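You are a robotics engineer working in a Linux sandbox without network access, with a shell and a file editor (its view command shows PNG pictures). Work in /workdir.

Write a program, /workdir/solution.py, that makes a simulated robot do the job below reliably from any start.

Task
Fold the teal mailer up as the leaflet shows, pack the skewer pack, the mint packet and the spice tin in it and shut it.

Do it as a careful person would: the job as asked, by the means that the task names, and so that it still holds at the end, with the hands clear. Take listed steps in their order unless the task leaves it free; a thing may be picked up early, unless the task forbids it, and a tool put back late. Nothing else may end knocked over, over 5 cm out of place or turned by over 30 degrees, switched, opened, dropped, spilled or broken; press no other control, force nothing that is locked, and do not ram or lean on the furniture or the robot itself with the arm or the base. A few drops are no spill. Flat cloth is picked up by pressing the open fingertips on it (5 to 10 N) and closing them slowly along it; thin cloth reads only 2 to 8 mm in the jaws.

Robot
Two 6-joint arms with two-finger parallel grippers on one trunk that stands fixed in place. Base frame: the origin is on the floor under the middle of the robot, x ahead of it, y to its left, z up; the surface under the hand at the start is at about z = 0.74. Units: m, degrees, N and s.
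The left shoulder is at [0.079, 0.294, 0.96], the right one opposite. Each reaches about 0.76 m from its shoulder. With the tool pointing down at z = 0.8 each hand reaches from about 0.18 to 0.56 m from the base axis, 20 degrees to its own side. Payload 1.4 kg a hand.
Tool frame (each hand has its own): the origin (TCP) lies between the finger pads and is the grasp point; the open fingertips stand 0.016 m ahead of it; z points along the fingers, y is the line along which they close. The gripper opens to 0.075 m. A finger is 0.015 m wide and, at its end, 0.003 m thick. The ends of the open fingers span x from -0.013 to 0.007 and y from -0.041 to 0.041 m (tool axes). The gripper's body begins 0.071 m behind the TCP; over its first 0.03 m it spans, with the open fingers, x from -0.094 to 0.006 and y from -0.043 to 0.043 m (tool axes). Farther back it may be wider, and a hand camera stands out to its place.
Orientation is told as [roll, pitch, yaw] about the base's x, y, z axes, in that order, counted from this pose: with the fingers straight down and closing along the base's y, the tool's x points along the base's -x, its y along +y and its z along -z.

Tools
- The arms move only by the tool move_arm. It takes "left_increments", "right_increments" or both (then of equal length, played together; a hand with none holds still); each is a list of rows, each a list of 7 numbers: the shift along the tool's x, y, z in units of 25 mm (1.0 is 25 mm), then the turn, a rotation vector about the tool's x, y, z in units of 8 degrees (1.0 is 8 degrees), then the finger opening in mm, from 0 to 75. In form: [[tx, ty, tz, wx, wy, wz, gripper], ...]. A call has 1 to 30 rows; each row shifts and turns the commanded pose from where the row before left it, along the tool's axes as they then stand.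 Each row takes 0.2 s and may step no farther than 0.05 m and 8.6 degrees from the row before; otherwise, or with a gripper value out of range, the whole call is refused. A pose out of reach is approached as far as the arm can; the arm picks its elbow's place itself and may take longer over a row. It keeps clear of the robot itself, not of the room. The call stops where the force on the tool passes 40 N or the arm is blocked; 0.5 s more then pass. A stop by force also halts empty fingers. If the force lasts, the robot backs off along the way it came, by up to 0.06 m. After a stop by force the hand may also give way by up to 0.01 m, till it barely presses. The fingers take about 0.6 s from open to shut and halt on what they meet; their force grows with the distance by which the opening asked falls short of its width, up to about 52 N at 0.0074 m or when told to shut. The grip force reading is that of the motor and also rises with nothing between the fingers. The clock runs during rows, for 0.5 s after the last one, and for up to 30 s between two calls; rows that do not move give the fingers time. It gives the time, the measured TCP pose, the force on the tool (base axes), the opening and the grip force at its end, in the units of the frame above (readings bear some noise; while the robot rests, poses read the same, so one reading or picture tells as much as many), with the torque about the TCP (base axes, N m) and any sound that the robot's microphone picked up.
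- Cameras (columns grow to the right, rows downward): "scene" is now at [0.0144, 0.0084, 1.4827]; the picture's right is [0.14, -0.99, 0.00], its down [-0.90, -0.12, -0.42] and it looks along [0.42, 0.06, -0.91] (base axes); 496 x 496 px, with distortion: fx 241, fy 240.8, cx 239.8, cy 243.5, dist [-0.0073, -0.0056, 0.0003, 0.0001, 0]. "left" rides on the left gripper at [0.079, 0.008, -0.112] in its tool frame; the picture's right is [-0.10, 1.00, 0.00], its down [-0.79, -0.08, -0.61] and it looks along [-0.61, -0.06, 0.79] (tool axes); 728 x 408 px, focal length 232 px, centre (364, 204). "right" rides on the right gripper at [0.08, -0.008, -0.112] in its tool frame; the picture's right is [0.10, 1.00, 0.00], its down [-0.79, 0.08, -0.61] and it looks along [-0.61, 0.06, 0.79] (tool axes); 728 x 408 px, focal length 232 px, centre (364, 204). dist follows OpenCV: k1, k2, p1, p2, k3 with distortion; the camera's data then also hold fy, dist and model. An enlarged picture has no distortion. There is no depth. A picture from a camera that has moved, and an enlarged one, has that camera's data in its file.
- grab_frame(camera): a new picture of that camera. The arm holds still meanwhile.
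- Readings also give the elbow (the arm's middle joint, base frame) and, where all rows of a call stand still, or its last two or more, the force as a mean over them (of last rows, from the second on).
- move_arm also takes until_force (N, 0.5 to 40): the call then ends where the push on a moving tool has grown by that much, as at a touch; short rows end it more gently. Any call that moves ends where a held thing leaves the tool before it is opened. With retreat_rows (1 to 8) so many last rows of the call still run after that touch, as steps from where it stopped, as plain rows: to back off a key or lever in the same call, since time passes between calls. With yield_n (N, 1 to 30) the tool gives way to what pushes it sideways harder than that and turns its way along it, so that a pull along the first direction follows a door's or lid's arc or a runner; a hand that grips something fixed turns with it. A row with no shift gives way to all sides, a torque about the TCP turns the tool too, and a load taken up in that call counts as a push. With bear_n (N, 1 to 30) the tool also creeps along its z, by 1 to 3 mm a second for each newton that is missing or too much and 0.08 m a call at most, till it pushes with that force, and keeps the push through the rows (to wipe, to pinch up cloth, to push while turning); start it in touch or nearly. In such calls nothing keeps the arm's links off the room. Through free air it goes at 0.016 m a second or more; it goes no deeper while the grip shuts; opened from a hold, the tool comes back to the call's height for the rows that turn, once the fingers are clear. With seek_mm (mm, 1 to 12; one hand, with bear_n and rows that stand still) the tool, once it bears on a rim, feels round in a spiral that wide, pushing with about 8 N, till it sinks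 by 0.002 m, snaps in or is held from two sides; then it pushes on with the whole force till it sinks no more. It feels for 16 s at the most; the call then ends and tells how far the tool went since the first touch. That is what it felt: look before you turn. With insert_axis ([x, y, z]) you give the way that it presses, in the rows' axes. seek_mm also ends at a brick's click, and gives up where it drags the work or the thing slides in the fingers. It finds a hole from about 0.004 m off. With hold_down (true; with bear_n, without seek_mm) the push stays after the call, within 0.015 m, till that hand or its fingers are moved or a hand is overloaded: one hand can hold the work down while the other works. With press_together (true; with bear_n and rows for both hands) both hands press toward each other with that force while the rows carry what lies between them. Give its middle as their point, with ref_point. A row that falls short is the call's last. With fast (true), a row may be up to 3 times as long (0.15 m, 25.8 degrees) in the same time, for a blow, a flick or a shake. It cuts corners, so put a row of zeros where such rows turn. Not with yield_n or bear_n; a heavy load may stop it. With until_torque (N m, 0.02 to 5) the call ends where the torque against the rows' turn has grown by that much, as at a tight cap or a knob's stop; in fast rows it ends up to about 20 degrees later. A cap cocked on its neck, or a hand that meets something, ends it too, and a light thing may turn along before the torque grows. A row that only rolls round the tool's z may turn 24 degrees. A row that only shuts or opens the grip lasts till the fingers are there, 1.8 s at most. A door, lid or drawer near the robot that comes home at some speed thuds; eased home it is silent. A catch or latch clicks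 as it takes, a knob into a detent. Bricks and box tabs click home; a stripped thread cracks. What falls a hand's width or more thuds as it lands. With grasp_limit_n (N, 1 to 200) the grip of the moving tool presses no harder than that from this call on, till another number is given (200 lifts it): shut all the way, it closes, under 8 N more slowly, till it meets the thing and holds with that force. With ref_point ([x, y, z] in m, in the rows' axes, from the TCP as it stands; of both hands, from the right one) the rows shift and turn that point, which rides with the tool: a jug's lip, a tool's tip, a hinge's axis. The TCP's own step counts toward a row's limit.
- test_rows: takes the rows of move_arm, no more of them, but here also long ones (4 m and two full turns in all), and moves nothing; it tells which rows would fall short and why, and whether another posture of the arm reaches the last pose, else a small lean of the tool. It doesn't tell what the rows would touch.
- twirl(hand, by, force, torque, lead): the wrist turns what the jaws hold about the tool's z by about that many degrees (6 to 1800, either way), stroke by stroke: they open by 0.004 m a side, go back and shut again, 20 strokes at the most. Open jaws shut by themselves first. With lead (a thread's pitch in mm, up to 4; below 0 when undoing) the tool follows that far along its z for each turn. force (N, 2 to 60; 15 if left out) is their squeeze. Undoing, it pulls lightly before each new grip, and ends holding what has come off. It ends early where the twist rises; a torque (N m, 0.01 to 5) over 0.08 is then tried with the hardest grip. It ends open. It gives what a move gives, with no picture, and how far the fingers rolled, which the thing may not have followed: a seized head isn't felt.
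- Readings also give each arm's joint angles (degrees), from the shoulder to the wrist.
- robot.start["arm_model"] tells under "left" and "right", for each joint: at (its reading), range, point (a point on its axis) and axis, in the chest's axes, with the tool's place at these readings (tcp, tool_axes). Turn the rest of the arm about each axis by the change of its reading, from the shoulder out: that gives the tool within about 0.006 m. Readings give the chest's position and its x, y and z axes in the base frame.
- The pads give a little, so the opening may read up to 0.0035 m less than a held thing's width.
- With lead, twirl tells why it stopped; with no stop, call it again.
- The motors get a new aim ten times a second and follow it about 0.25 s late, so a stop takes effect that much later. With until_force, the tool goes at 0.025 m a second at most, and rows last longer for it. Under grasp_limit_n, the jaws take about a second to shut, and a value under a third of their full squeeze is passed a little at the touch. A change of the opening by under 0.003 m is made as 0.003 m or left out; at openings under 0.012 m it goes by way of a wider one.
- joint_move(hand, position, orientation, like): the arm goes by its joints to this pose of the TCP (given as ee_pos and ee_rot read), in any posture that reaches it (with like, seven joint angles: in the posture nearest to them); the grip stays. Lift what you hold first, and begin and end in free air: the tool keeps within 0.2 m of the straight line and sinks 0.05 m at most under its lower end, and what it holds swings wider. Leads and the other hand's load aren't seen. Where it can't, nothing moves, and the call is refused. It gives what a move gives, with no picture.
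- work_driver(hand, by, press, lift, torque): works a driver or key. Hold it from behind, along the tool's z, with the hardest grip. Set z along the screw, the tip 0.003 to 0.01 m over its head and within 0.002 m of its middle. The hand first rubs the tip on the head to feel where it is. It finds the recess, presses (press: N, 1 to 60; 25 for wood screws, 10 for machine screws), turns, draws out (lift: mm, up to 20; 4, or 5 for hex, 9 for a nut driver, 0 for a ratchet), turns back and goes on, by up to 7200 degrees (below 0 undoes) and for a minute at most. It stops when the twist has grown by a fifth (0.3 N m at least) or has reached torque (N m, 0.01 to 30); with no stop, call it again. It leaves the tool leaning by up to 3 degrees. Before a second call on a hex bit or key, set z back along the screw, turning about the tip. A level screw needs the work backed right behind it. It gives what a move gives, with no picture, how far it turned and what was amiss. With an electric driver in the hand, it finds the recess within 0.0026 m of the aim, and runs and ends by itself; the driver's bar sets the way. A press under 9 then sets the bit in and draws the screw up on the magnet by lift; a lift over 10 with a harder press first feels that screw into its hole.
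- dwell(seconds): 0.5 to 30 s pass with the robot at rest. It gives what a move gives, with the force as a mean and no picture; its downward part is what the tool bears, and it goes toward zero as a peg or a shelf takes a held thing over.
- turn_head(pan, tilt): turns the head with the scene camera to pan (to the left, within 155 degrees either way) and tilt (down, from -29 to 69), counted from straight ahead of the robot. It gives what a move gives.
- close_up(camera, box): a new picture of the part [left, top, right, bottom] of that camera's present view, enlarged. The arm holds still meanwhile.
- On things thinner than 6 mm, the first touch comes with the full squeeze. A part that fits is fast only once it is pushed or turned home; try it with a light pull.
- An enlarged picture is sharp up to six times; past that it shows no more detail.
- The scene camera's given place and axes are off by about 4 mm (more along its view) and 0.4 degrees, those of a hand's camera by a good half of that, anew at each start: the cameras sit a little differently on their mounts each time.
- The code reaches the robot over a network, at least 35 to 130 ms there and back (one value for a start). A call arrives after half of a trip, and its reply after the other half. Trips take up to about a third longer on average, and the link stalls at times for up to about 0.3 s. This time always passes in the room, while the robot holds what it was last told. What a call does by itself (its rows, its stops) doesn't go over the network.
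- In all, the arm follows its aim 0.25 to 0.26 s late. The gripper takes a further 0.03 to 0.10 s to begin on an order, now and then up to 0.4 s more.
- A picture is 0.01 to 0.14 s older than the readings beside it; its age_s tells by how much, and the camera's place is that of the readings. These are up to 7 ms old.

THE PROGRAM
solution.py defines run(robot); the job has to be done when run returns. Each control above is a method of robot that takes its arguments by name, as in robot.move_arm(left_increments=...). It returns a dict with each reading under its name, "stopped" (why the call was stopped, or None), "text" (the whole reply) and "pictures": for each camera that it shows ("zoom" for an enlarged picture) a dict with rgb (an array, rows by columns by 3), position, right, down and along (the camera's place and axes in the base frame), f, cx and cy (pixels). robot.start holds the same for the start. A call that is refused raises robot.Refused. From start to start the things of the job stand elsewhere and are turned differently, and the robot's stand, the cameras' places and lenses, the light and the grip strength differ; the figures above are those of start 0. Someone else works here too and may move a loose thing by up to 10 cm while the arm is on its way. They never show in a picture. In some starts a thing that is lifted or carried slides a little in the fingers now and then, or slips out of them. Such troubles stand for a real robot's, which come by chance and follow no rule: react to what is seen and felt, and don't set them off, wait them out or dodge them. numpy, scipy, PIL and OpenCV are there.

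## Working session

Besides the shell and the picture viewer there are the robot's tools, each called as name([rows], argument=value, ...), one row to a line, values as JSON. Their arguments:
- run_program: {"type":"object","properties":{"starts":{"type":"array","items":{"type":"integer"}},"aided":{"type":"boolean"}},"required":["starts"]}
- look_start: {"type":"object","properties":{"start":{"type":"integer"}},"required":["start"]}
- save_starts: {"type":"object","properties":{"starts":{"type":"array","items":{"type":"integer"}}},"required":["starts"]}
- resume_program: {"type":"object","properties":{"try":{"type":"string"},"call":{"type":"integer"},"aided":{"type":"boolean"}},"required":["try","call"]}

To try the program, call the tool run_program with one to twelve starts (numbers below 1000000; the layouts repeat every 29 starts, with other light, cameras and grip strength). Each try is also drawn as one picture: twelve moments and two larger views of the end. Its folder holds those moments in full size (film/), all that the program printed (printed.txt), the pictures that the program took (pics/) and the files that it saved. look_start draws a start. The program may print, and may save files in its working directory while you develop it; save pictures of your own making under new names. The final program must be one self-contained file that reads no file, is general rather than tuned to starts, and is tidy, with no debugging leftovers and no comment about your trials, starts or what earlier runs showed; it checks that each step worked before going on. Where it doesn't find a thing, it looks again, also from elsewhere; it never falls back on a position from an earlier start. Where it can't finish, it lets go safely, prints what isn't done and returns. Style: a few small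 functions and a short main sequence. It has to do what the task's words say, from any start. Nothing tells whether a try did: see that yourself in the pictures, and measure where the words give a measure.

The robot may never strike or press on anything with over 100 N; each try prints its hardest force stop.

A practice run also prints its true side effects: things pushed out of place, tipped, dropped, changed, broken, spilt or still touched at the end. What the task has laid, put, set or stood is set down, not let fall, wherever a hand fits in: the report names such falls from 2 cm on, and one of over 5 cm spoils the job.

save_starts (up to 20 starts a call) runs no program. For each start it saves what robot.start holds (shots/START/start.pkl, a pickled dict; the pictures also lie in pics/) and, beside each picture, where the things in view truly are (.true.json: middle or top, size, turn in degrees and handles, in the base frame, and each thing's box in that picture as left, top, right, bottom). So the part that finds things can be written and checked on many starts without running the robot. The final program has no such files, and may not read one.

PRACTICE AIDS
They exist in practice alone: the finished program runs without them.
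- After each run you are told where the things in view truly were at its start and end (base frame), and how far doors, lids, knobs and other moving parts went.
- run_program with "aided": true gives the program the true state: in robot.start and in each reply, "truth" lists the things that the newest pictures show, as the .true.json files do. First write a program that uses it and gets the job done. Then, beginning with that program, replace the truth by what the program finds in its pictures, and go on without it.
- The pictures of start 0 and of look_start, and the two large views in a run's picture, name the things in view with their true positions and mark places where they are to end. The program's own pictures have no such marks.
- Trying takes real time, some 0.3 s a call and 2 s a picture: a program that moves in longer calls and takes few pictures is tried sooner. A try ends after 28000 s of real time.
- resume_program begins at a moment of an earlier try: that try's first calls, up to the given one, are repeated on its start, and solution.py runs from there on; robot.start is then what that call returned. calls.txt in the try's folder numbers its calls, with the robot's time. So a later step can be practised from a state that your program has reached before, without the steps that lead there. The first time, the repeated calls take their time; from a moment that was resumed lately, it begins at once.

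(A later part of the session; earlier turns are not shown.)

run_program(starts=[0,3,6,8,13,14,16,22,24,25], aided=true)

```text
start 0: the program ran to its end; ended at 1321 s after 873 calls; force stops 0; side effects: none; picture: runs/084_start0/film.png
truly, at the start (base frame, m): teal mailer middle [0.424, 0.016, 0.741], turned -90.0 degrees; skewer pack middle [0.3, -0.295, 0.748], turned -112.0 degrees; teal mailer inside top [0.428, 0.016, 0.743], turned -90.0 degrees; mint packet middle [0.284, 0.262, 0.748], turned -157.0 degrees; spice tin middle [0.228, 0.411, 0.748], turned -64.0 degrees; teal mailer left front ear middle [0.329, 0.144, 0.741], turned to -0.0 degrees (shut 90.0, open 0.0); teal mailer front wall middle [0.327, 0.017, 0.741], turned to 0.0 degrees (shut 90.0, open 0.0); teal mailer right front ear middle [0.327, -0.111, 0.741], turned to -0.0 degrees (shut 90.0, open 0.0); teal mailer left wall top middle [0.425, 0.194, 0.741], turned to 0.0 degrees (shut 90.0, open 0.0); teal mailer left inner wall middle [0.425, 0.232, 0.741], turned to 0.0 degrees (shut 90.0, open 0.0); teal mailer left outer wall middle [0.425, 0.155, 0.741], turned to 0.0 degrees (shut 90.0, open 0.0); teal mailer right outer wall middle [0.423, -0.123, 0.741], turned to 0.0 degrees (shut 90.0, open 0.0); teal mailer right wall top middle [0.423, -0.162, 0.741], turned to 0.0 degrees (shut 90.0, open 0.0); teal mailer left back ear middle [0.52, 0.143, 0.741], turned to 0.0 degrees (shut 90.0, open 0.0); teal mailer right inner wall middle [0.422, -0.2, 0.741], turned to 0.0 degrees (shut 90.0, open 0.0); teal mailer right back ear middle [0.519, -0.112, 0.741], turned to 0.0 degrees (shut 90.0, open 0.0)
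truly, at the end (base frame, m): teal mailer middle [0.43, 0.0, 0.741], turned -89.0 degrees; skewer pack middle [0.428, -0.005, 0.751], turned -97.0 degrees; teal mailer inside top [0.434, 0.0, 0.743], turned -89.0 degrees; linen caddy middle [0.405, 0.785, 0.76], turned -90.0 degrees
truly, parts that move: teal mailer left front ear turns from 90 (shut) to 0 (open) degrees: -0 at the start, -10.5 to 157 on the way, 89.6 at the end; teal mailer front wall turns from 90 (shut) to 0 (open) degrees: 0 at the start, 0 to 141.3 on the way, 89.3 at the end; teal mailer right front ear turns from 90 (shut) to 0 (open) degrees: -0 at the start, -10.6 to 158.4 on the way, 89.6 at the end; teal mailer left wall top turns from 90 (shut) to 0 (open) degrees: 0 at the start, 0 to 86.2 on the way, 82 at the end; teal mailer left inner wall turns from 90 (shut) to 0 (open) degrees: 0 at the start, 0 to 107.5 on the way, 97.3 at the end; teal mailer left outer wall turns from 90 (shut) to 0 (open) degrees: 0 at the start, 0 to 90.9 on the way, 89.7 at the end; teal mailer right outer wall turns from 90 (shut) to 0 (open) degrees: 0 at the start, 0 to 90.4 on the way, 89.6 at the end; teal mailer right wall top turns from 90 (shut) to 0 (open) degrees: 0 at the start, -0.1 to 99.7 on the way, 86.1 at the end
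the mailer is not to be made out
the mailer is not to be made out
the mailer is not to be made out
the mailer is not to be made out
the mailer is not to be made out
the mailer is not to be made out
the mailer is not to be made out
the mailer is not to be made out
the mailer is not to be made out
Not done: shut the lid

start 3: the program ran to its end; ended at 1083 s after 709 calls; force stops 0; side effects: none; picture: runs/084_start3/film.png
truly, at the start (base frame, m): teal mailer middle [0.454, 0.123, 0.741], turned -147.0 degrees; skewer pack middle [0.453, -0.275, 0.748], turned 40.0 degrees; teal mailer inside top [0.456, 0.12, 0.743], turned -147.0 degrees; mint packet middle [0.371, 0.418, 0.748], turned -121.0 degrees; spice tin middle [0.523, 0.49, 0.748], turned 145.0 degrees; teal mailer right inner wall middle [0.273, 0.005, 0.741], turned to -0.0 degrees (shut 90.0, open 0.0); teal mailer right wall top middle [0.305, 0.026, 0.741], turned to -0.0 degrees (shut 90.0, open 0.0); teal mailer right outer wall middle [0.337, 0.047, 0.741], turned to -0.0 degrees (shut 90.0, open 0.0); teal mailer right back ear middle [0.4, -0.027, 0.741], turned to 0.0 degrees (shut 90.0, open 0.0); teal mailer right front ear middle [0.294, 0.133, 0.741], turned to -0.0 degrees (shut 90.0, open 0.0); teal mailer right lid wing middle [0.46, -0.103, 0.741], turned to 0.0 degrees (shut 90.0, open 0.0); teal mailer front wall middle [0.4, 0.204, 0.741], turned to 0.0 degrees (shut 90.0, open 0.0); teal mailer back wall middle [0.507, 0.042, 0.741], turned to -0.0 degrees (shut 90.0, open 0.0); teal mailer left front ear middle [0.508, 0.273, 0.741], turned to -0.0 degrees (shut 90.0, open 0.0); teal mailer lid middle [0.559, -0.037, 0.741], turned to -0.0 degrees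 (shut 90.0, open 0.0); teal mailer left outer wall middle [0.57, 0.2, 0.741], turned to 0.0 degrees (shut 90.0, open 0.0)
truly, at the end (base frame, m): teal mailer middle [0.434, 0.008, 0.741], turned -92.0 degrees; skewer pack middle [0.431, 0.005, 0.751], turned 79.0 degrees; teal mailer inside top [0.438, 0.007, 0.743], turned -92.0 degrees
truly, parts that move: teal mailer right inner wall turns from 90 (shut) to 0 (open) degrees: -0 at the start, -0.1 to 109 on the way, 94.3 at the end; teal mailer right wall top turns from 90 (shut) to 0 (open) degrees: -0 at the start, -0.2 to 91.3 on the way, 85.1 at the end; teal mailer right outer wall turns from 90 (shut) to 0 (open) degrees: -0 at the start, -0 to 90.6 on the way, 89.6 at the end; teal mailer right back ear turns from 90 (shut) to 0 (open) degrees: 0 at the start, -14 to 157.9 on the way, 89.6 at the end; teal mailer right front ear turns from 90 (shut) to 0 (open) degrees: -0 at the start, -6.5 to 159.3 on the way, 89.5 at the end; teal mailer right lid wing turns from 90 (shut) to 0 (open) degrees: 0 at the start, 0 to 154.6 on the way, 91.2 at the end; teal mailer front wall turns from 90 (shut) to 0 (open) degrees: 0 at the start, -0.4 to 138.8 on the way, 88.2 at the end; teal mailer back wall turns from 90 (shut) to 0 (open) degrees: -0 at the start, -0 to 142.8 on the way, 91.1 at the end
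The mailer is folded, packed and shut.

start 6: the program ran to its end; ended at 1343 s after 890 calls; force stops 0; side effects: none; picture: runs/084_start6/film.png
truly, at the start (base frame, m): teal mailer middle [0.46, -0.041, 0.741], turned 80.0 degrees; skewer pack middle [0.382, -0.5, 0.748], turned -1.0 degrees; teal mailer inside top [0.456, -0.041, 0.743], turned 80.0 degrees; mint packet middle [0.421, 0.279, 0.748], turned -42.0 degrees; spice tin middle [0.278, 0.358, 0.748], turned 36.0 degrees; teal mailer left back ear middle [0.343, -0.149, 0.741], turned to 0.0 degrees (shut 90.0, open 0.0); teal mailer right back ear middle [0.389, 0.102, 0.741], turned to 0.0 degrees (shut 90.0, open 0.0); teal mailer left outer wall middle [0.435, -0.178, 0.741], turned to 0.0 degrees (shut 90.0, open 0.0); teal mailer left wall top middle [0.428, -0.216, 0.741], turned to 0.0 degrees (shut 90.0, open 0.0); teal mailer right lid wing middle [0.292, 0.11, 0.741], turned to 0.0 degrees (shut 90.0, open 0.0); teal mailer left inner wall middle [0.421, -0.254, 0.741], turned to 0.0 degrees (shut 90.0, open 0.0); teal mailer left lid wing middle [0.249, -0.123, 0.741], turned to 0.0 degrees (shut 90.0, open 0.0); teal mailer back wall middle [0.365, -0.024, 0.741], turned to -0.0 degrees (shut 90.0, open 0.0); teal mailer right wall top middle [0.492, 0.134, 0.741], turned to 0.0 degrees (shut 90.0, open 0.0); teal mailer right inner wall middle [0.499, 0.171, 0.741], turned to 0.0 degrees (shut 90.0, open 0.0); teal mailer right outer wall middle [0.485, 0.095, 0.741], turned to 0.0 degrees (shut 90.0, open 0.0)
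truly, at the end (base frame, m): teal mailer middle [0.433, -0.002, 0.741], turned -89.0 degrees; skewer pack middle [0.429, -0.007, 0.751], turned 82.0 degrees; teal mailer inside top [0.437, -0.002, 0.743], turned -89.0 degrees
truly, parts that move: teal mailer left back ear turns from 90 (shut) to 0 (open) degrees: 0 at the start, -15.5 to 153.8 on the way, 89.6 at the end; teal mailer right back ear turns from 90 (shut) to 0 (open) degrees: 0 at the start, -15.5 to 153.8 on the way, 89.6 at the end; teal mailer left outer wall turns from 90 (shut) to 0 (open) degrees: 0 at the start, 0 to 91.2 on the way, 89.7 at the end; teal mailer left wall top turns from 90 (shut) to 0 (open) degrees: 0 at the start, 0 to 83.3 on the way, 82.3 at the end; teal mailer right lid wing turns from 90 (shut) to 0 (open) degrees: 0 at the start, 0 to 145.5 on the way, 89.2 at the end; teal mailer left inner wall turns from 90 (shut) to 0 (open) degrees: 0 at the start, -0.1 to 109.9 on the way, 97.1 at the end; teal mailer left lid wing turns from 90 (shut) to 0 (open) degrees: 0 at the start, -0.6 to 145.5 on the way, 89.2 at the end; teal mailer back wall turns from 90 (shut) to 0 (open) degrees: -0 at the start, -0.1 to 143.4 on the way, 91.1 at the end
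the skewer pack does not lie in the middle
a wing has not stayed in
a wing has not stayed in
The mailer is folded, packed and shut.

start 8: the program ran to its end; ended at 1281 s after 833 calls; force stops 0; side effects: none; picture: runs/084_start8/film.png
truly, at the start (base frame, m): teal mailer middle [0.453, -0.005, 0.741], turned 149.0 degrees; skewer pack middle [0.468, -0.474, 0.748], turned -124.0 degrees; teal mailer inside top [0.451, -0.009, 0.743], turned 149.0 degrees; mint packet middle [0.613, 0.247, 0.748], turned 177.0 degrees; spice tin middle [0.495, 0.312, 0.748], turned -79.0 degrees; teal mailer lid middle [0.353, -0.169, 0.741], turned to -0.0 degrees (shut 90.0, open 0.0); teal mailer tuck flap middle [0.305, -0.248, 0.741], turned to -0.0 degrees (shut 90.0, open 0.0); teal mailer back wall middle [0.402, -0.088, 0.741], turned to -0.0 degrees (shut 90.0, open 0.0); teal mailer left lid wing middle [0.454, -0.231, 0.741], turned to 0.0 degrees (shut 90.0, open 0.0); teal mailer right wall top middle [0.302, 0.088, 0.741], turned to -0.0 degrees (shut 90.0, open 0.0); teal mailer right lid wing middle [0.251, -0.108, 0.741], turned to 0.0 degrees (shut 90.0, open 0.0); teal mailer right inner wall middle [0.269, 0.108, 0.741], turned to -0.0 degrees (shut 90.0, open 0.0); teal mailer right outer wall middle [0.335, 0.067, 0.741], turned to -0.0 degrees (shut 90.0, open 0.0); teal mailer right front ear middle [0.394, 0.143, 0.741], turned to -0.0 degrees (shut 90.0, open 0.0); teal mailer left back ear middle [0.512, -0.153, 0.741], turned to 0.0 degrees (shut 90.0, open 0.0); teal mailer right back ear middle [0.294, -0.02, 0.741], turned to 0.0 degrees (shut 90.0, open 0.0)
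truly, at the end (base frame, m): teal mailer middle [0.433, 0.001, 0.741], turned -91.0 degrees; skewer pack middle [0.431, -0.004, 0.751], turned -99.0 degrees; teal mailer inside top [0.437, 0.001, 0.743], turned -91.0 degrees; mint packet middle [0.431, 0.007, 0.767], turned 99.0 degrees
truly, parts that move: teal mailer lid turns from 90 (shut) to 0 (open) degrees: -0 at the start, -3 to 91.2 on the way, 91.2 at the end; teal mailer tuck flap turns from 90 (shut) to 0 (open) degrees: -0 at the start, -0 to 117.7 on the way, 88.5 at the end; teal mailer back wall turns from 90 (shut) to 0 (open) degrees: -0 at the start, -0 to 144 on the way, 91.1 at the end; teal mailer left lid wing turns from 90 (shut) to 0 (open) degrees: 0 at the start, 0 to 147.3 on the way, 89.2 at the end; teal mailer right wall top turns from 90 (shut) to 0 (open) degrees: -0 at the start, -0.1 to 99.8 on the way, 82.6 at the end; teal mailer right lid wing turns from 90 (shut) to 0 (open) degrees: 0 at the start, 0 to 146.1 on the way, 89.2 at the end; teal mailer right inner wall turns from 90 (shut) to 0 (open) degrees: -0 at the start, -0.1 to 109 on the way, 96.7 at the end; teal mailer right outer wall turns from 90 (shut) to 0 (open) degrees: -0 at the start, -0 to 90.4 on the way, 89.7 at the end
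the mailer is not to be made out
the mailer is not to be made out
the mailer is not to be made out
the mailer is not to be made out
The mailer is folded, packed and shut.

start 13: the program ran to its end; ended at 1136 s after 765 calls; force stops 0; side effects: none; picture: runs/084_start13/film.png
truly, at the start (base frame, m): teal mailer middle [0.302, -0.024, 0.741], turned -89.0 degrees; skewer pack middle [0.345, -0.396, 0.748], turned -73.0 degrees; teal mailer inside top [0.306, -0.024, 0.743], turned -89.0 degrees; mint packet middle [0.34, 0.386, 0.748], turned -125.0 degrees; spice tin middle [0.46, 0.239, 0.748], turned 15.0 degrees; teal mailer right back ear middle [0.4, -0.15, 0.741], turned to 0.0 degrees (shut 90.0, open 0.0); teal mailer left inner wall middle [0.298, 0.192, 0.741], turned to 0.0 degrees (shut 90.0, open 0.0); teal mailer right outer wall middle [0.305, -0.163, 0.741], turned to 0.0 degrees (shut 90.0, open 0.0); teal mailer left wall top middle [0.299, 0.154, 0.741], turned to 0.0 degrees (shut 90.0, open 0.0); teal mailer right wall top middle [0.305, -0.202, 0.741], turned to 0.0 degrees (shut 90.0, open 0.0); teal mailer left outer wall middle [0.3, 0.115, 0.741], turned to 0.0 degrees (shut 90.0, open 0.0); teal mailer right inner wall middle [0.306, -0.24, 0.741], turned to 0.0 degrees (shut 90.0, open 0.0); teal mailer left back ear middle [0.395, 0.105, 0.741], turned to 0.0 degrees (shut 90.0, open 0.0); teal mailer right lid wing middle [0.497, -0.139, 0.741], turned to 0.0 degrees (shut 90.0, open 0.0); teal mailer back wall middle [0.399, -0.022, 0.741], turned to -0.0 degrees (shut 90.0, open 0.0); teal mailer right front ear middle [0.209, -0.153, 0.741], turned to -0.0 degrees (shut 90.0, open 0.0)
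truly, at the end (base frame, m): teal mailer middle [0.418, 0.008, 0.741], turned -90.0 degrees; skewer pack middle [0.417, 0.005, 0.751], turned 81.0 degrees; teal mailer inside top [0.422, 0.008, 0.743], turned -90.0 degrees
truly, parts that move: teal mailer right back ear turns from 90 (shut) to 0 (open) degrees: 0 at the start, -14.1 to 154.9 on the way, 89.6 at the end; teal mailer left inner wall turns from 90 (shut) to 0 (open) degrees: 0 at the start, -0.1 to 110.5 on the way, 96.1 at the end; teal mailer right outer wall turns from 90 (shut) to 0 (open) degrees: 0 at the start, 0 to 90.4 on the way, 89.7 at the end; teal mailer left wall top turns from 90 (shut) to 0 (open) degrees: 0 at the start, 0 to 83.7 on the way, 83.2 at the end; teal mailer right wall top turns from 90 (shut) to 0 (open) degrees: 0 at the start, -0.3 to 80.3 on the way, 79.8 at the end; teal mailer left outer wall turns from 90 (shut) to 0 (open) degrees: 0 at the start, 0 to 90.9 on the way, 89.7 at the end; teal mailer right inner wall turns from 90 (shut) to 0 (open) degrees: 0 at the start, -0.2 to 117.1 on the way, 99.5 at the end; teal mailer left back ear turns from 90 (shut) to 0 (open) degrees: 0 at the start, -14.1 to 154.5 on the way, 89.6 at the end
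the mailer is not to be made out
the mailer is not to be made out
The mailer is folded, packed and shut.

start 14: the program ran to its end; ended at 1385 s after 834 calls; force stops 0; side effects: none; picture: runs/084_start14/film.png
truly, at the start (base frame, m): teal mailer middle [0.544, 0.289, 0.741], turned 144.0 degrees; skewer pack middle [0.434, -0.202, 0.748], turned 96.0 degrees; teal mailer inside top [0.541, 0.286, 0.743], turned 144.0 degrees; mint packet middle [0.662, 0.565, 0.748], turned 73.0 degrees; spice tin middle [0.466, 0.577, 0.748], turned -54.0 degrees; teal mailer tuck flap middle [0.375, 0.06, 0.741], turned to -0.0 degrees (shut 90.0, open 0.0); teal mailer right lid wing middle [0.334, 0.204, 0.741], turned to 0.0 degrees (shut 90.0, open 0.0); teal mailer lid middle [0.43, 0.134, 0.741], turned to -0.0 degrees (shut 90.0, open 0.0); teal mailer right back ear middle [0.384, 0.288, 0.741], turned to 0.0 degrees (shut 90.0, open 0.0); teal mailer right inner wall middle [0.37, 0.417, 0.741], turned to 0.0 degrees (shut 90.0, open 0.0); teal mailer right wall top middle [0.401, 0.395, 0.741], turned to 0.0 degrees (shut 90.0, open 0.0); teal mailer left lid wing middle [0.525, 0.064, 0.741], turned to 0.0 degrees (shut 90.0, open 0.0); teal mailer right outer wall middle [0.432, 0.372, 0.741], turned to 0.0 degrees (shut 90.0, open 0.0); teal mailer back wall middle [0.486, 0.211, 0.741], turned to -0.0 degrees (shut 90.0, open 0.0); teal mailer right front ear middle [0.498, 0.442, 0.741], turned to -0.0 degrees (shut 90.0, open 0.0); teal mailer left back ear middle [0.59, 0.136, 0.741], turned to 0.0 degrees (shut 90.0, open 0.0)
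truly, at the end (base frame, m): teal mailer middle [0.43, -0.001, 0.741], turned -89.0 degrees; skewer pack middle [0.429, -0.002, 0.751], turned 83.0 degrees; teal mailer inside top [0.434, -0.001, 0.743], turned -89.0 degrees
truly, parts that move: teal mailer tuck flap turns from 90 (shut) to 0 (open) degrees: -0 at the start, -0 to 132.4 on the way, 88.4 at the end; teal mailer right lid wing turns from 90 (shut) to 0 (open) degrees: 0 at the start, 0 to 147.2 on the way, 89.2 at the end; teal mailer lid turns from 90 (shut) to 0 (open) degrees: -0 at the start, -3.6 to 91.3 on the way, 91.2 at the end; teal mailer right back ear turns from 90 (shut) to 0 (open) degrees: 0 at the start, -15.4 to 157.1 on the way, 89.6 at the end; teal mailer right inner wall turns from 90 (shut) to 0 (open) degrees: 0 at the start, 0 to 106.3 on the way, 90.1 at the end; teal mailer right wall top turns from 90 (shut) to 0 (open) degrees: 0 at the start, -0.1 to 99.7 on the way, 89.4 at the end; teal mailer left lid wing turns from 90 (shut) to 0 (open) degrees: 0 at the start, 0 to 147.2 on the way, 89.2 at the end; teal mailer right outer wall turns from 90 (shut) to 0 (open) degrees: 0 at the start, 0 to 90.4 on the way, 89.6 at the end
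a wing has not stayed in
The mailer is folded, packed and shut.

start 16: the program ran to its end; ended at 1264 s after 810 calls; force stops 0; side effects: none; picture: runs/084_start16/film.png
truly, at the start (base frame, m): teal mailer middle [0.472, -0.024, 0.741], turned 42.0 degrees; skewer pack middle [0.516, -0.322, 0.748], turned -108.0 degrees; teal mailer inside top [0.469, -0.021, 0.743], turned 42.0 degrees; mint packet middle [0.367, 0.411, 0.748], turned 164.0 degrees; spice tin middle [0.514, 0.338, 0.748], turned -128.0 degrees; teal mailer lid middle [0.342, 0.119, 0.741], turned to -0.0 degrees (shut 90.0, open 0.0); teal mailer right lid wing middle [0.429, 0.199, 0.741], turned to 0.0 degrees (shut 90.0, open 0.0); teal mailer tuck flap middle [0.28, 0.186, 0.741], turned to -0.0 degrees (shut 90.0, open 0.0); teal mailer back wall middle [0.406, 0.048, 0.741], turned to -0.0 degrees (shut 90.0, open 0.0); teal mailer right back ear middle [0.501, 0.133, 0.741], turned to 0.0 degrees (shut 90.0, open 0.0); teal mailer left lid wing middle [0.254, 0.039, 0.741], turned to 0.0 degrees (shut 90.0, open 0.0); teal mailer left back ear middle [0.313, -0.039, 0.741], turned to 0.0 degrees (shut 90.0, open 0.0); teal mailer right outer wall middle [0.574, 0.07, 0.741], turned to 0.0 degrees (shut 90.0, open 0.0); teal mailer right wall top middle [0.603, 0.097, 0.741], turned to 0.0 degrees (shut 90.0, open 0.0); teal mailer right inner wall middle [0.631, 0.122, 0.741], turned to 0.0 degrees (shut 90.0, open 0.0); teal mailer left outer wall middle [0.369, -0.117, 0.741], turned to 0.0 degrees (shut 90.0, open 0.0)
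truly, at the end (base frame, m): teal mailer middle [0.418, 0.006, 0.741], turned -93.0 degrees; skewer pack middle [0.418, 0.002, 0.751], turned -102.0 degrees; teal mailer inside top [0.422, 0.006, 0.743], turned -93.0 degrees
truly, parts that move: teal mailer lid turns from 90 (shut) to 0 (open) degrees: -0 at the start, -3.8 to 91.2 on the way, 91.2 at the end; teal mailer right lid wing turns from 90 (shut) to 0 (open) degrees: 0 at the start, 0 to 148.8 on the way, 89.2 at the end; teal mailer tuck flap turns from 90 (shut) to 0 (open) degrees: -0 at the start, -0 to 122.7 on the way, 88.4 at the end; teal mailer back wall turns from 90 (shut) to 0 (open) degrees: -0 at the start, -0.1 to 143.9 on the way, 91.1 at the end; teal mailer right back ear turns from 90 (shut) to 0 (open) degrees: 0 at the start, -17.2 to 155.3 on the way, 89.6 at the end; teal mailer left lid wing turns from 90 (shut) to 0 (open) degrees: 0 at the start, 0 to 147.7 on the way, 89.2 at the end; teal mailer left back ear turns from 90 (shut) to 0 (open) degrees: 0 at the start, -17.2 to 154.8 on the way, 89.6 at the end; teal mailer right outer wall turns from 90 (shut) to 0 (open) degrees: 0 at the start, 0 to 90.4 on the way, 89.6 at the end
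a wing has not stayed in
The mailer is folded, packed and shut.

start 22: the program ran to its end; ended at 1494 s after 945 calls; force stops 0; side effects: none; picture: runs/084_start22/film.png
truly, at the start (base frame, m): teal mailer middle [0.528, 0.114, 0.741], turned 66.0 degrees; skewer pack middle [0.423, -0.384, 0.748], turned 79.0 degrees; teal mailer inside top [0.524, 0.116, 0.743], turned 66.0 degrees; mint packet middle [0.504, 0.397, 0.748], turned -13.0 degrees; spice tin middle [0.349, 0.362, 0.748], turned 57.0 degrees; teal mailer left inner wall middle [0.441, -0.084, 0.741], turned to 0.0 degrees (shut 90.0, open 0.0); teal mailer left back ear middle [0.389, 0.036, 0.741], turned to 0.0 degrees (shut 90.0, open 0.0); teal mailer left wall top middle [0.456, -0.049, 0.741], turned to 0.0 degrees (shut 90.0, open 0.0); teal mailer tuck flap middle [0.267, 0.228, 0.741], turned to -0.0 degrees (shut 90.0, open 0.0); teal mailer left lid wing middle [0.304, 0.083, 0.741], turned to 0.0 degrees (shut 90.0, open 0.0); teal mailer lid middle [0.352, 0.192, 0.741], turned to -0.0 degrees (shut 90.0, open 0.0); teal mailer left outer wall middle [0.472, -0.013, 0.741], turned to 0.0 degrees (shut 90.0, open 0.0); teal mailer right lid wing middle [0.399, 0.3, 0.741], turned to 0.0 degrees (shut 90.0, open 0.0); teal mailer back wall middle [0.439, 0.153, 0.741], turned to -0.0 degrees (shut 90.0, open 0.0); teal mailer right back ear middle [0.491, 0.27, 0.741], turned to 0.0 degrees (shut 90.0, open 0.0); teal mailer left front ear middle [0.564, -0.041, 0.741], turned to -0.0 degrees (shut 90.0, open 0.0)
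truly, at the end (base frame, m): teal mailer middle [0.427, 0.001, 0.741], turned -90.0 degrees; skewer pack middle [0.425, -0.003, 0.751], turned 81.0 degrees; teal mailer inside top [0.431, 0.001, 0.743], turned -90.0 degrees
truly, parts that move: teal mailer left inner wall turns from 90 (shut) to 0 (open) degrees: 0 at the start, 0 to 108 on the way, 99.8 at the end; teal mailer left back ear turns from 90 (shut) to 0 (open) degrees: 0 at the start, -20.9 to 156.3 on the way, 89.6 at the end; teal mailer left wall top turns from 90 (shut) to 0 (open) degrees: 0 at the start, 0 to 88.6 on the way, 79.5 at the end; teal mailer tuck flap turns from 90 (shut) to 0 (open) degrees: -0 at the start, -0.5 to 118.9 on the way, 88.4 at the end; teal mailer left lid wing turns from 90 (shut) to 0 (open) degrees: 0 at the start, 0 to 147.5 on the way, 89.2 at the end; teal mailer lid turns from 90 (shut) to 0 (open) degrees: -0 at the start, -3 to 91.3 on the way, 91.2 at the end; teal mailer left outer wall turns from 90 (shut) to 0 (open) degrees: 0 at the start, 0 to 91 on the way, 89.7 at the end; teal mailer right lid wing turns from 90 (shut) to 0 (open) degrees: 0 at the start, 0 to 146.8 on the way, 89.2 at the end
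a wing has not stayed in
a wing has not stayed in
a wing has not stayed in
a wing has not stayed in
the mailer is not to be made out
the mailer is not to be made out
The mailer is folded, packed and shut.

start 24: the program ran to its end; ended at 1518 s after 957 calls; force stops 0; side effects: none; picture: runs/084_start24/film.png
truly, at the start (base frame, m): teal mailer middle [0.553, -0.102, 0.741], turned 64.0 degrees; skewer pack middle [0.492, -0.446, 0.748], turned 2.0 degrees; teal mailer inside top [0.55, -0.1, 0.743], turned 64.0 degrees; mint packet middle [0.609, 0.277, 0.748], turned 82.0 degrees; spice tin middle [0.461, 0.35, 0.748], turned -156.0 degrees; teal mailer tuck flap middle [0.297, 0.021, 0.741], turned to -0.0 degrees (shut 90.0, open 0.0); teal mailer right lid wing middle [0.431, 0.089, 0.741], turned to 0.0 degrees (shut 90.0, open 0.0); teal mailer lid middle [0.38, -0.019, 0.741], turned to -0.0 degrees (shut 90.0, open 0.0); teal mailer right back ear middle [0.522, 0.055, 0.741], turned to 0.0 degrees (shut 90.0, open 0.0); teal mailer back wall middle [0.466, -0.06, 0.741], turned to -0.0 degrees (shut 90.0, open 0.0); teal mailer left lid wing middle [0.328, -0.125, 0.741], turned to 0.0 degrees (shut 90.0, open 0.0); teal mailer left inner wall middle [0.46, -0.297, 0.741], turned to 0.0 degrees (shut 90.0, open 0.0); teal mailer left back ear middle [0.412, -0.175, 0.741], turned to 0.0 degrees (shut 90.0, open 0.0); teal mailer right outer wall middle [0.614, 0.024, 0.741], turned to 0.0 degrees (shut 90.0, open 0.0); teal mailer right wall top middle [0.63, 0.059, 0.741], turned to 0.0 degrees (shut 90.0, open 0.0); teal mailer right inner wall middle [0.647, 0.093, 0.741], turned to 0.0 degrees (shut 90.0, open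 0.0)
truly, at the end (base frame, m): teal mailer middle [0.433, -0.001, 0.741], turned -91.0 degrees; skewer pack middle [0.432, -0.004, 0.751], turned 81.0 degrees; teal mailer inside top [0.437, -0.001, 0.743], turned -91.0 degrees; mint packet middle [0.442, -0.002, 0.767], turned -87.0 degrees
truly, parts that move: teal mailer tuck flap turns from 90 (shut) to 0 (open) degrees: -0 at the start, -0 to 108.1 on the way, 88.5 at the end; teal mailer right lid wing turns from 90 (shut) to 0 (open) degrees: 0 at the start, 0 to 156.5 on the way, 91.4 at the end; teal mailer lid turns from 90 (shut) to 0 (open) degrees: -0 at the start, -4.6 to 91.2 on the way, 91.2 at the end; teal mailer right back ear turns from 90 (shut) to 0 (open) degrees: 0 at the start, -19.6 to 155.2 on the way, 89.6 at the end; teal mailer back wall turns from 90 (shut) to 0 (open) degrees: -0 at the start, -0.1 to 144.9 on the way, 91.1 at the end; teal mailer left lid wing turns from 90 (shut) to 0 (open) degrees: 0 at the start, 0 to 152.4 on the way, 89.6 at the end; teal mailer left inner wall turns from 90 (shut) to 0 (open) degrees: 0 at the start, 0 to 109.6 on the way, 99.3 at the end; teal mailer left back ear turns from 90 (shut) to 0 (open) degrees: 0 at the start, -19.6 to 158.3 on the way, 89.6 at the end
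the front edge has not risen
the front wall does not stand
the skewer pack does not lie in the middle
the fingers missed the skewer pack
the skewer pack does not lie in the middle
a wing has not stayed in
The mailer is folded, packed and shut.

start 25: the program ran to its end; ended at 1587 s after 981 calls; force stops 0; side effects: none; picture: runs/084_start25/film.png
truly, at the start (base frame, m): teal mailer middle [0.48, 0.075, 0.741], turned 123.0 degrees; skewer pack middle [0.446, -0.397, 0.748], turned -17.0 degrees; teal mailer inside top [0.477, 0.072, 0.743], turned 123.0 degrees; mint packet middle [0.581, 0.426, 0.748], turned -100.0 degrees; spice tin middle [0.466, 0.422, 0.748], turned -10.0 degrees; teal mailer right wall top middle [0.382, 0.223, 0.741], turned to 0.0 degrees (shut 90.0, open 0.0); teal mailer lid middle [0.319, -0.031, 0.741], turned to -0.0 degrees (shut 90.0, open 0.0); teal mailer right inner wall middle [0.361, 0.255, 0.741], turned to 0.0 degrees (shut 90.0, open 0.0); teal mailer tuck flap middle [0.242, -0.082, 0.741], turned to -0.0 degrees (shut 90.0, open 0.0); teal mailer right outer wall middle [0.403, 0.191, 0.741], turned to 0.0 degrees (shut 90.0, open 0.0); teal mailer right back ear middle [0.33, 0.128, 0.741], turned to 0.0 degrees (shut 90.0, open 0.0); teal mailer right lid wing middle [0.254, 0.068, 0.741], turned to 0.0 degrees (shut 90.0, open 0.0); teal mailer back wall middle [0.399, 0.021, 0.741], turned to -0.0 degrees (shut 90.0, open 0.0); teal mailer left lid wing middle [0.384, -0.131, 0.741], turned to 0.0 degrees (shut 90.0, open 0.0); teal mailer right front ear middle [0.49, 0.234, 0.741], turned to -0.0 degrees (shut 90.0, open 0.0); teal mailer left back ear middle [0.47, -0.085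, 0.741], turned to 0.0 degrees (shut 90.0, open 0.0)
truly, at the end (base frame, m): teal mailer middle [0.442, 0.005, 0.741], turned -86.0 degrees; skewer pack middle [0.439, 0.002, 0.751], turned 84.0 degrees; teal mailer inside top [0.446, 0.005, 0.743], turned -86.0 degrees
truly, parts that move: teal mailer right wall top turns from 90 (shut) to 0 (open) degrees: 0 at the start, -0.1 to 99.8 on the way, 92 at the end; teal mailer lid turns from 90 (shut) to 0 (open) degrees: -0 at the start, -3.2 to 91.2 on the way, 91.2 at the end; teal mailer right inner wall turns from 90 (shut) to 0 (open) degrees: 0 at the start, 0 to 99.3 on the way, 87.4 at the end; teal mailer tuck flap turns from 90 (shut) to 0 (open) degrees: -0 at the start, -0 to 118 on the way, 88.4 at the end; teal mailer right outer wall turns from 90 (shut) to 0 (open) degrees: 0 at the start, 0 to 90.4 on the way, 89.6 at the end; teal mailer right back ear turns from 90 (shut) to 0 (open) degrees: 0 at the start, -17.6 to 158.1 on the way, 89.6 at the end; teal mailer right lid wing turns from 90 (shut) to 0 (open) degrees: 0 at the start, 0 to 145.8 on the way, 89.2 at the end; teal mailer back wall turns from 90 (shut) to 0 (open) degrees: -0 at the start, -0 to 144.1 on the way, 91.1 at the end
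a wing has not stayed in
a wing has not stayed in
a wing has not stayed in
a wing has not stayed in
a wing has not stayed in
The mailer is folded, packed and shut.
```

```bash
cd /workdir; ls; ls runs | tail -15; wc src/*
```

```text
__pycache__
b.sh
c.sh
dev
dev_mech_backup
l.sh
m.sh
mk.sh
mont.py
pics
runs
shots
solution.py
src
start0
v.sh
083_start24
083_start3
083_start6
083_start8
083_start9
084_start0
084_start13
084_start14
084_start16
084_start22
084_start24
084_start25
084_start3
084_start6
084_start8
  131   495  3673 src/1_geometry.py
  249  1340 12092 src/2_arms.py
  150   847  7217 src/3_mailer.py
  234  1496 12780 src/4_vision.py
  119   627  5597 src/5_job.py
  199  1214  9334 src/6_prepare.py
  305  1978 14375 src/7_fold.py
  192  1028  7984 src/8_pack.py
   73   294  2683 src/9_run.py
 1652  9319 75735 total
```

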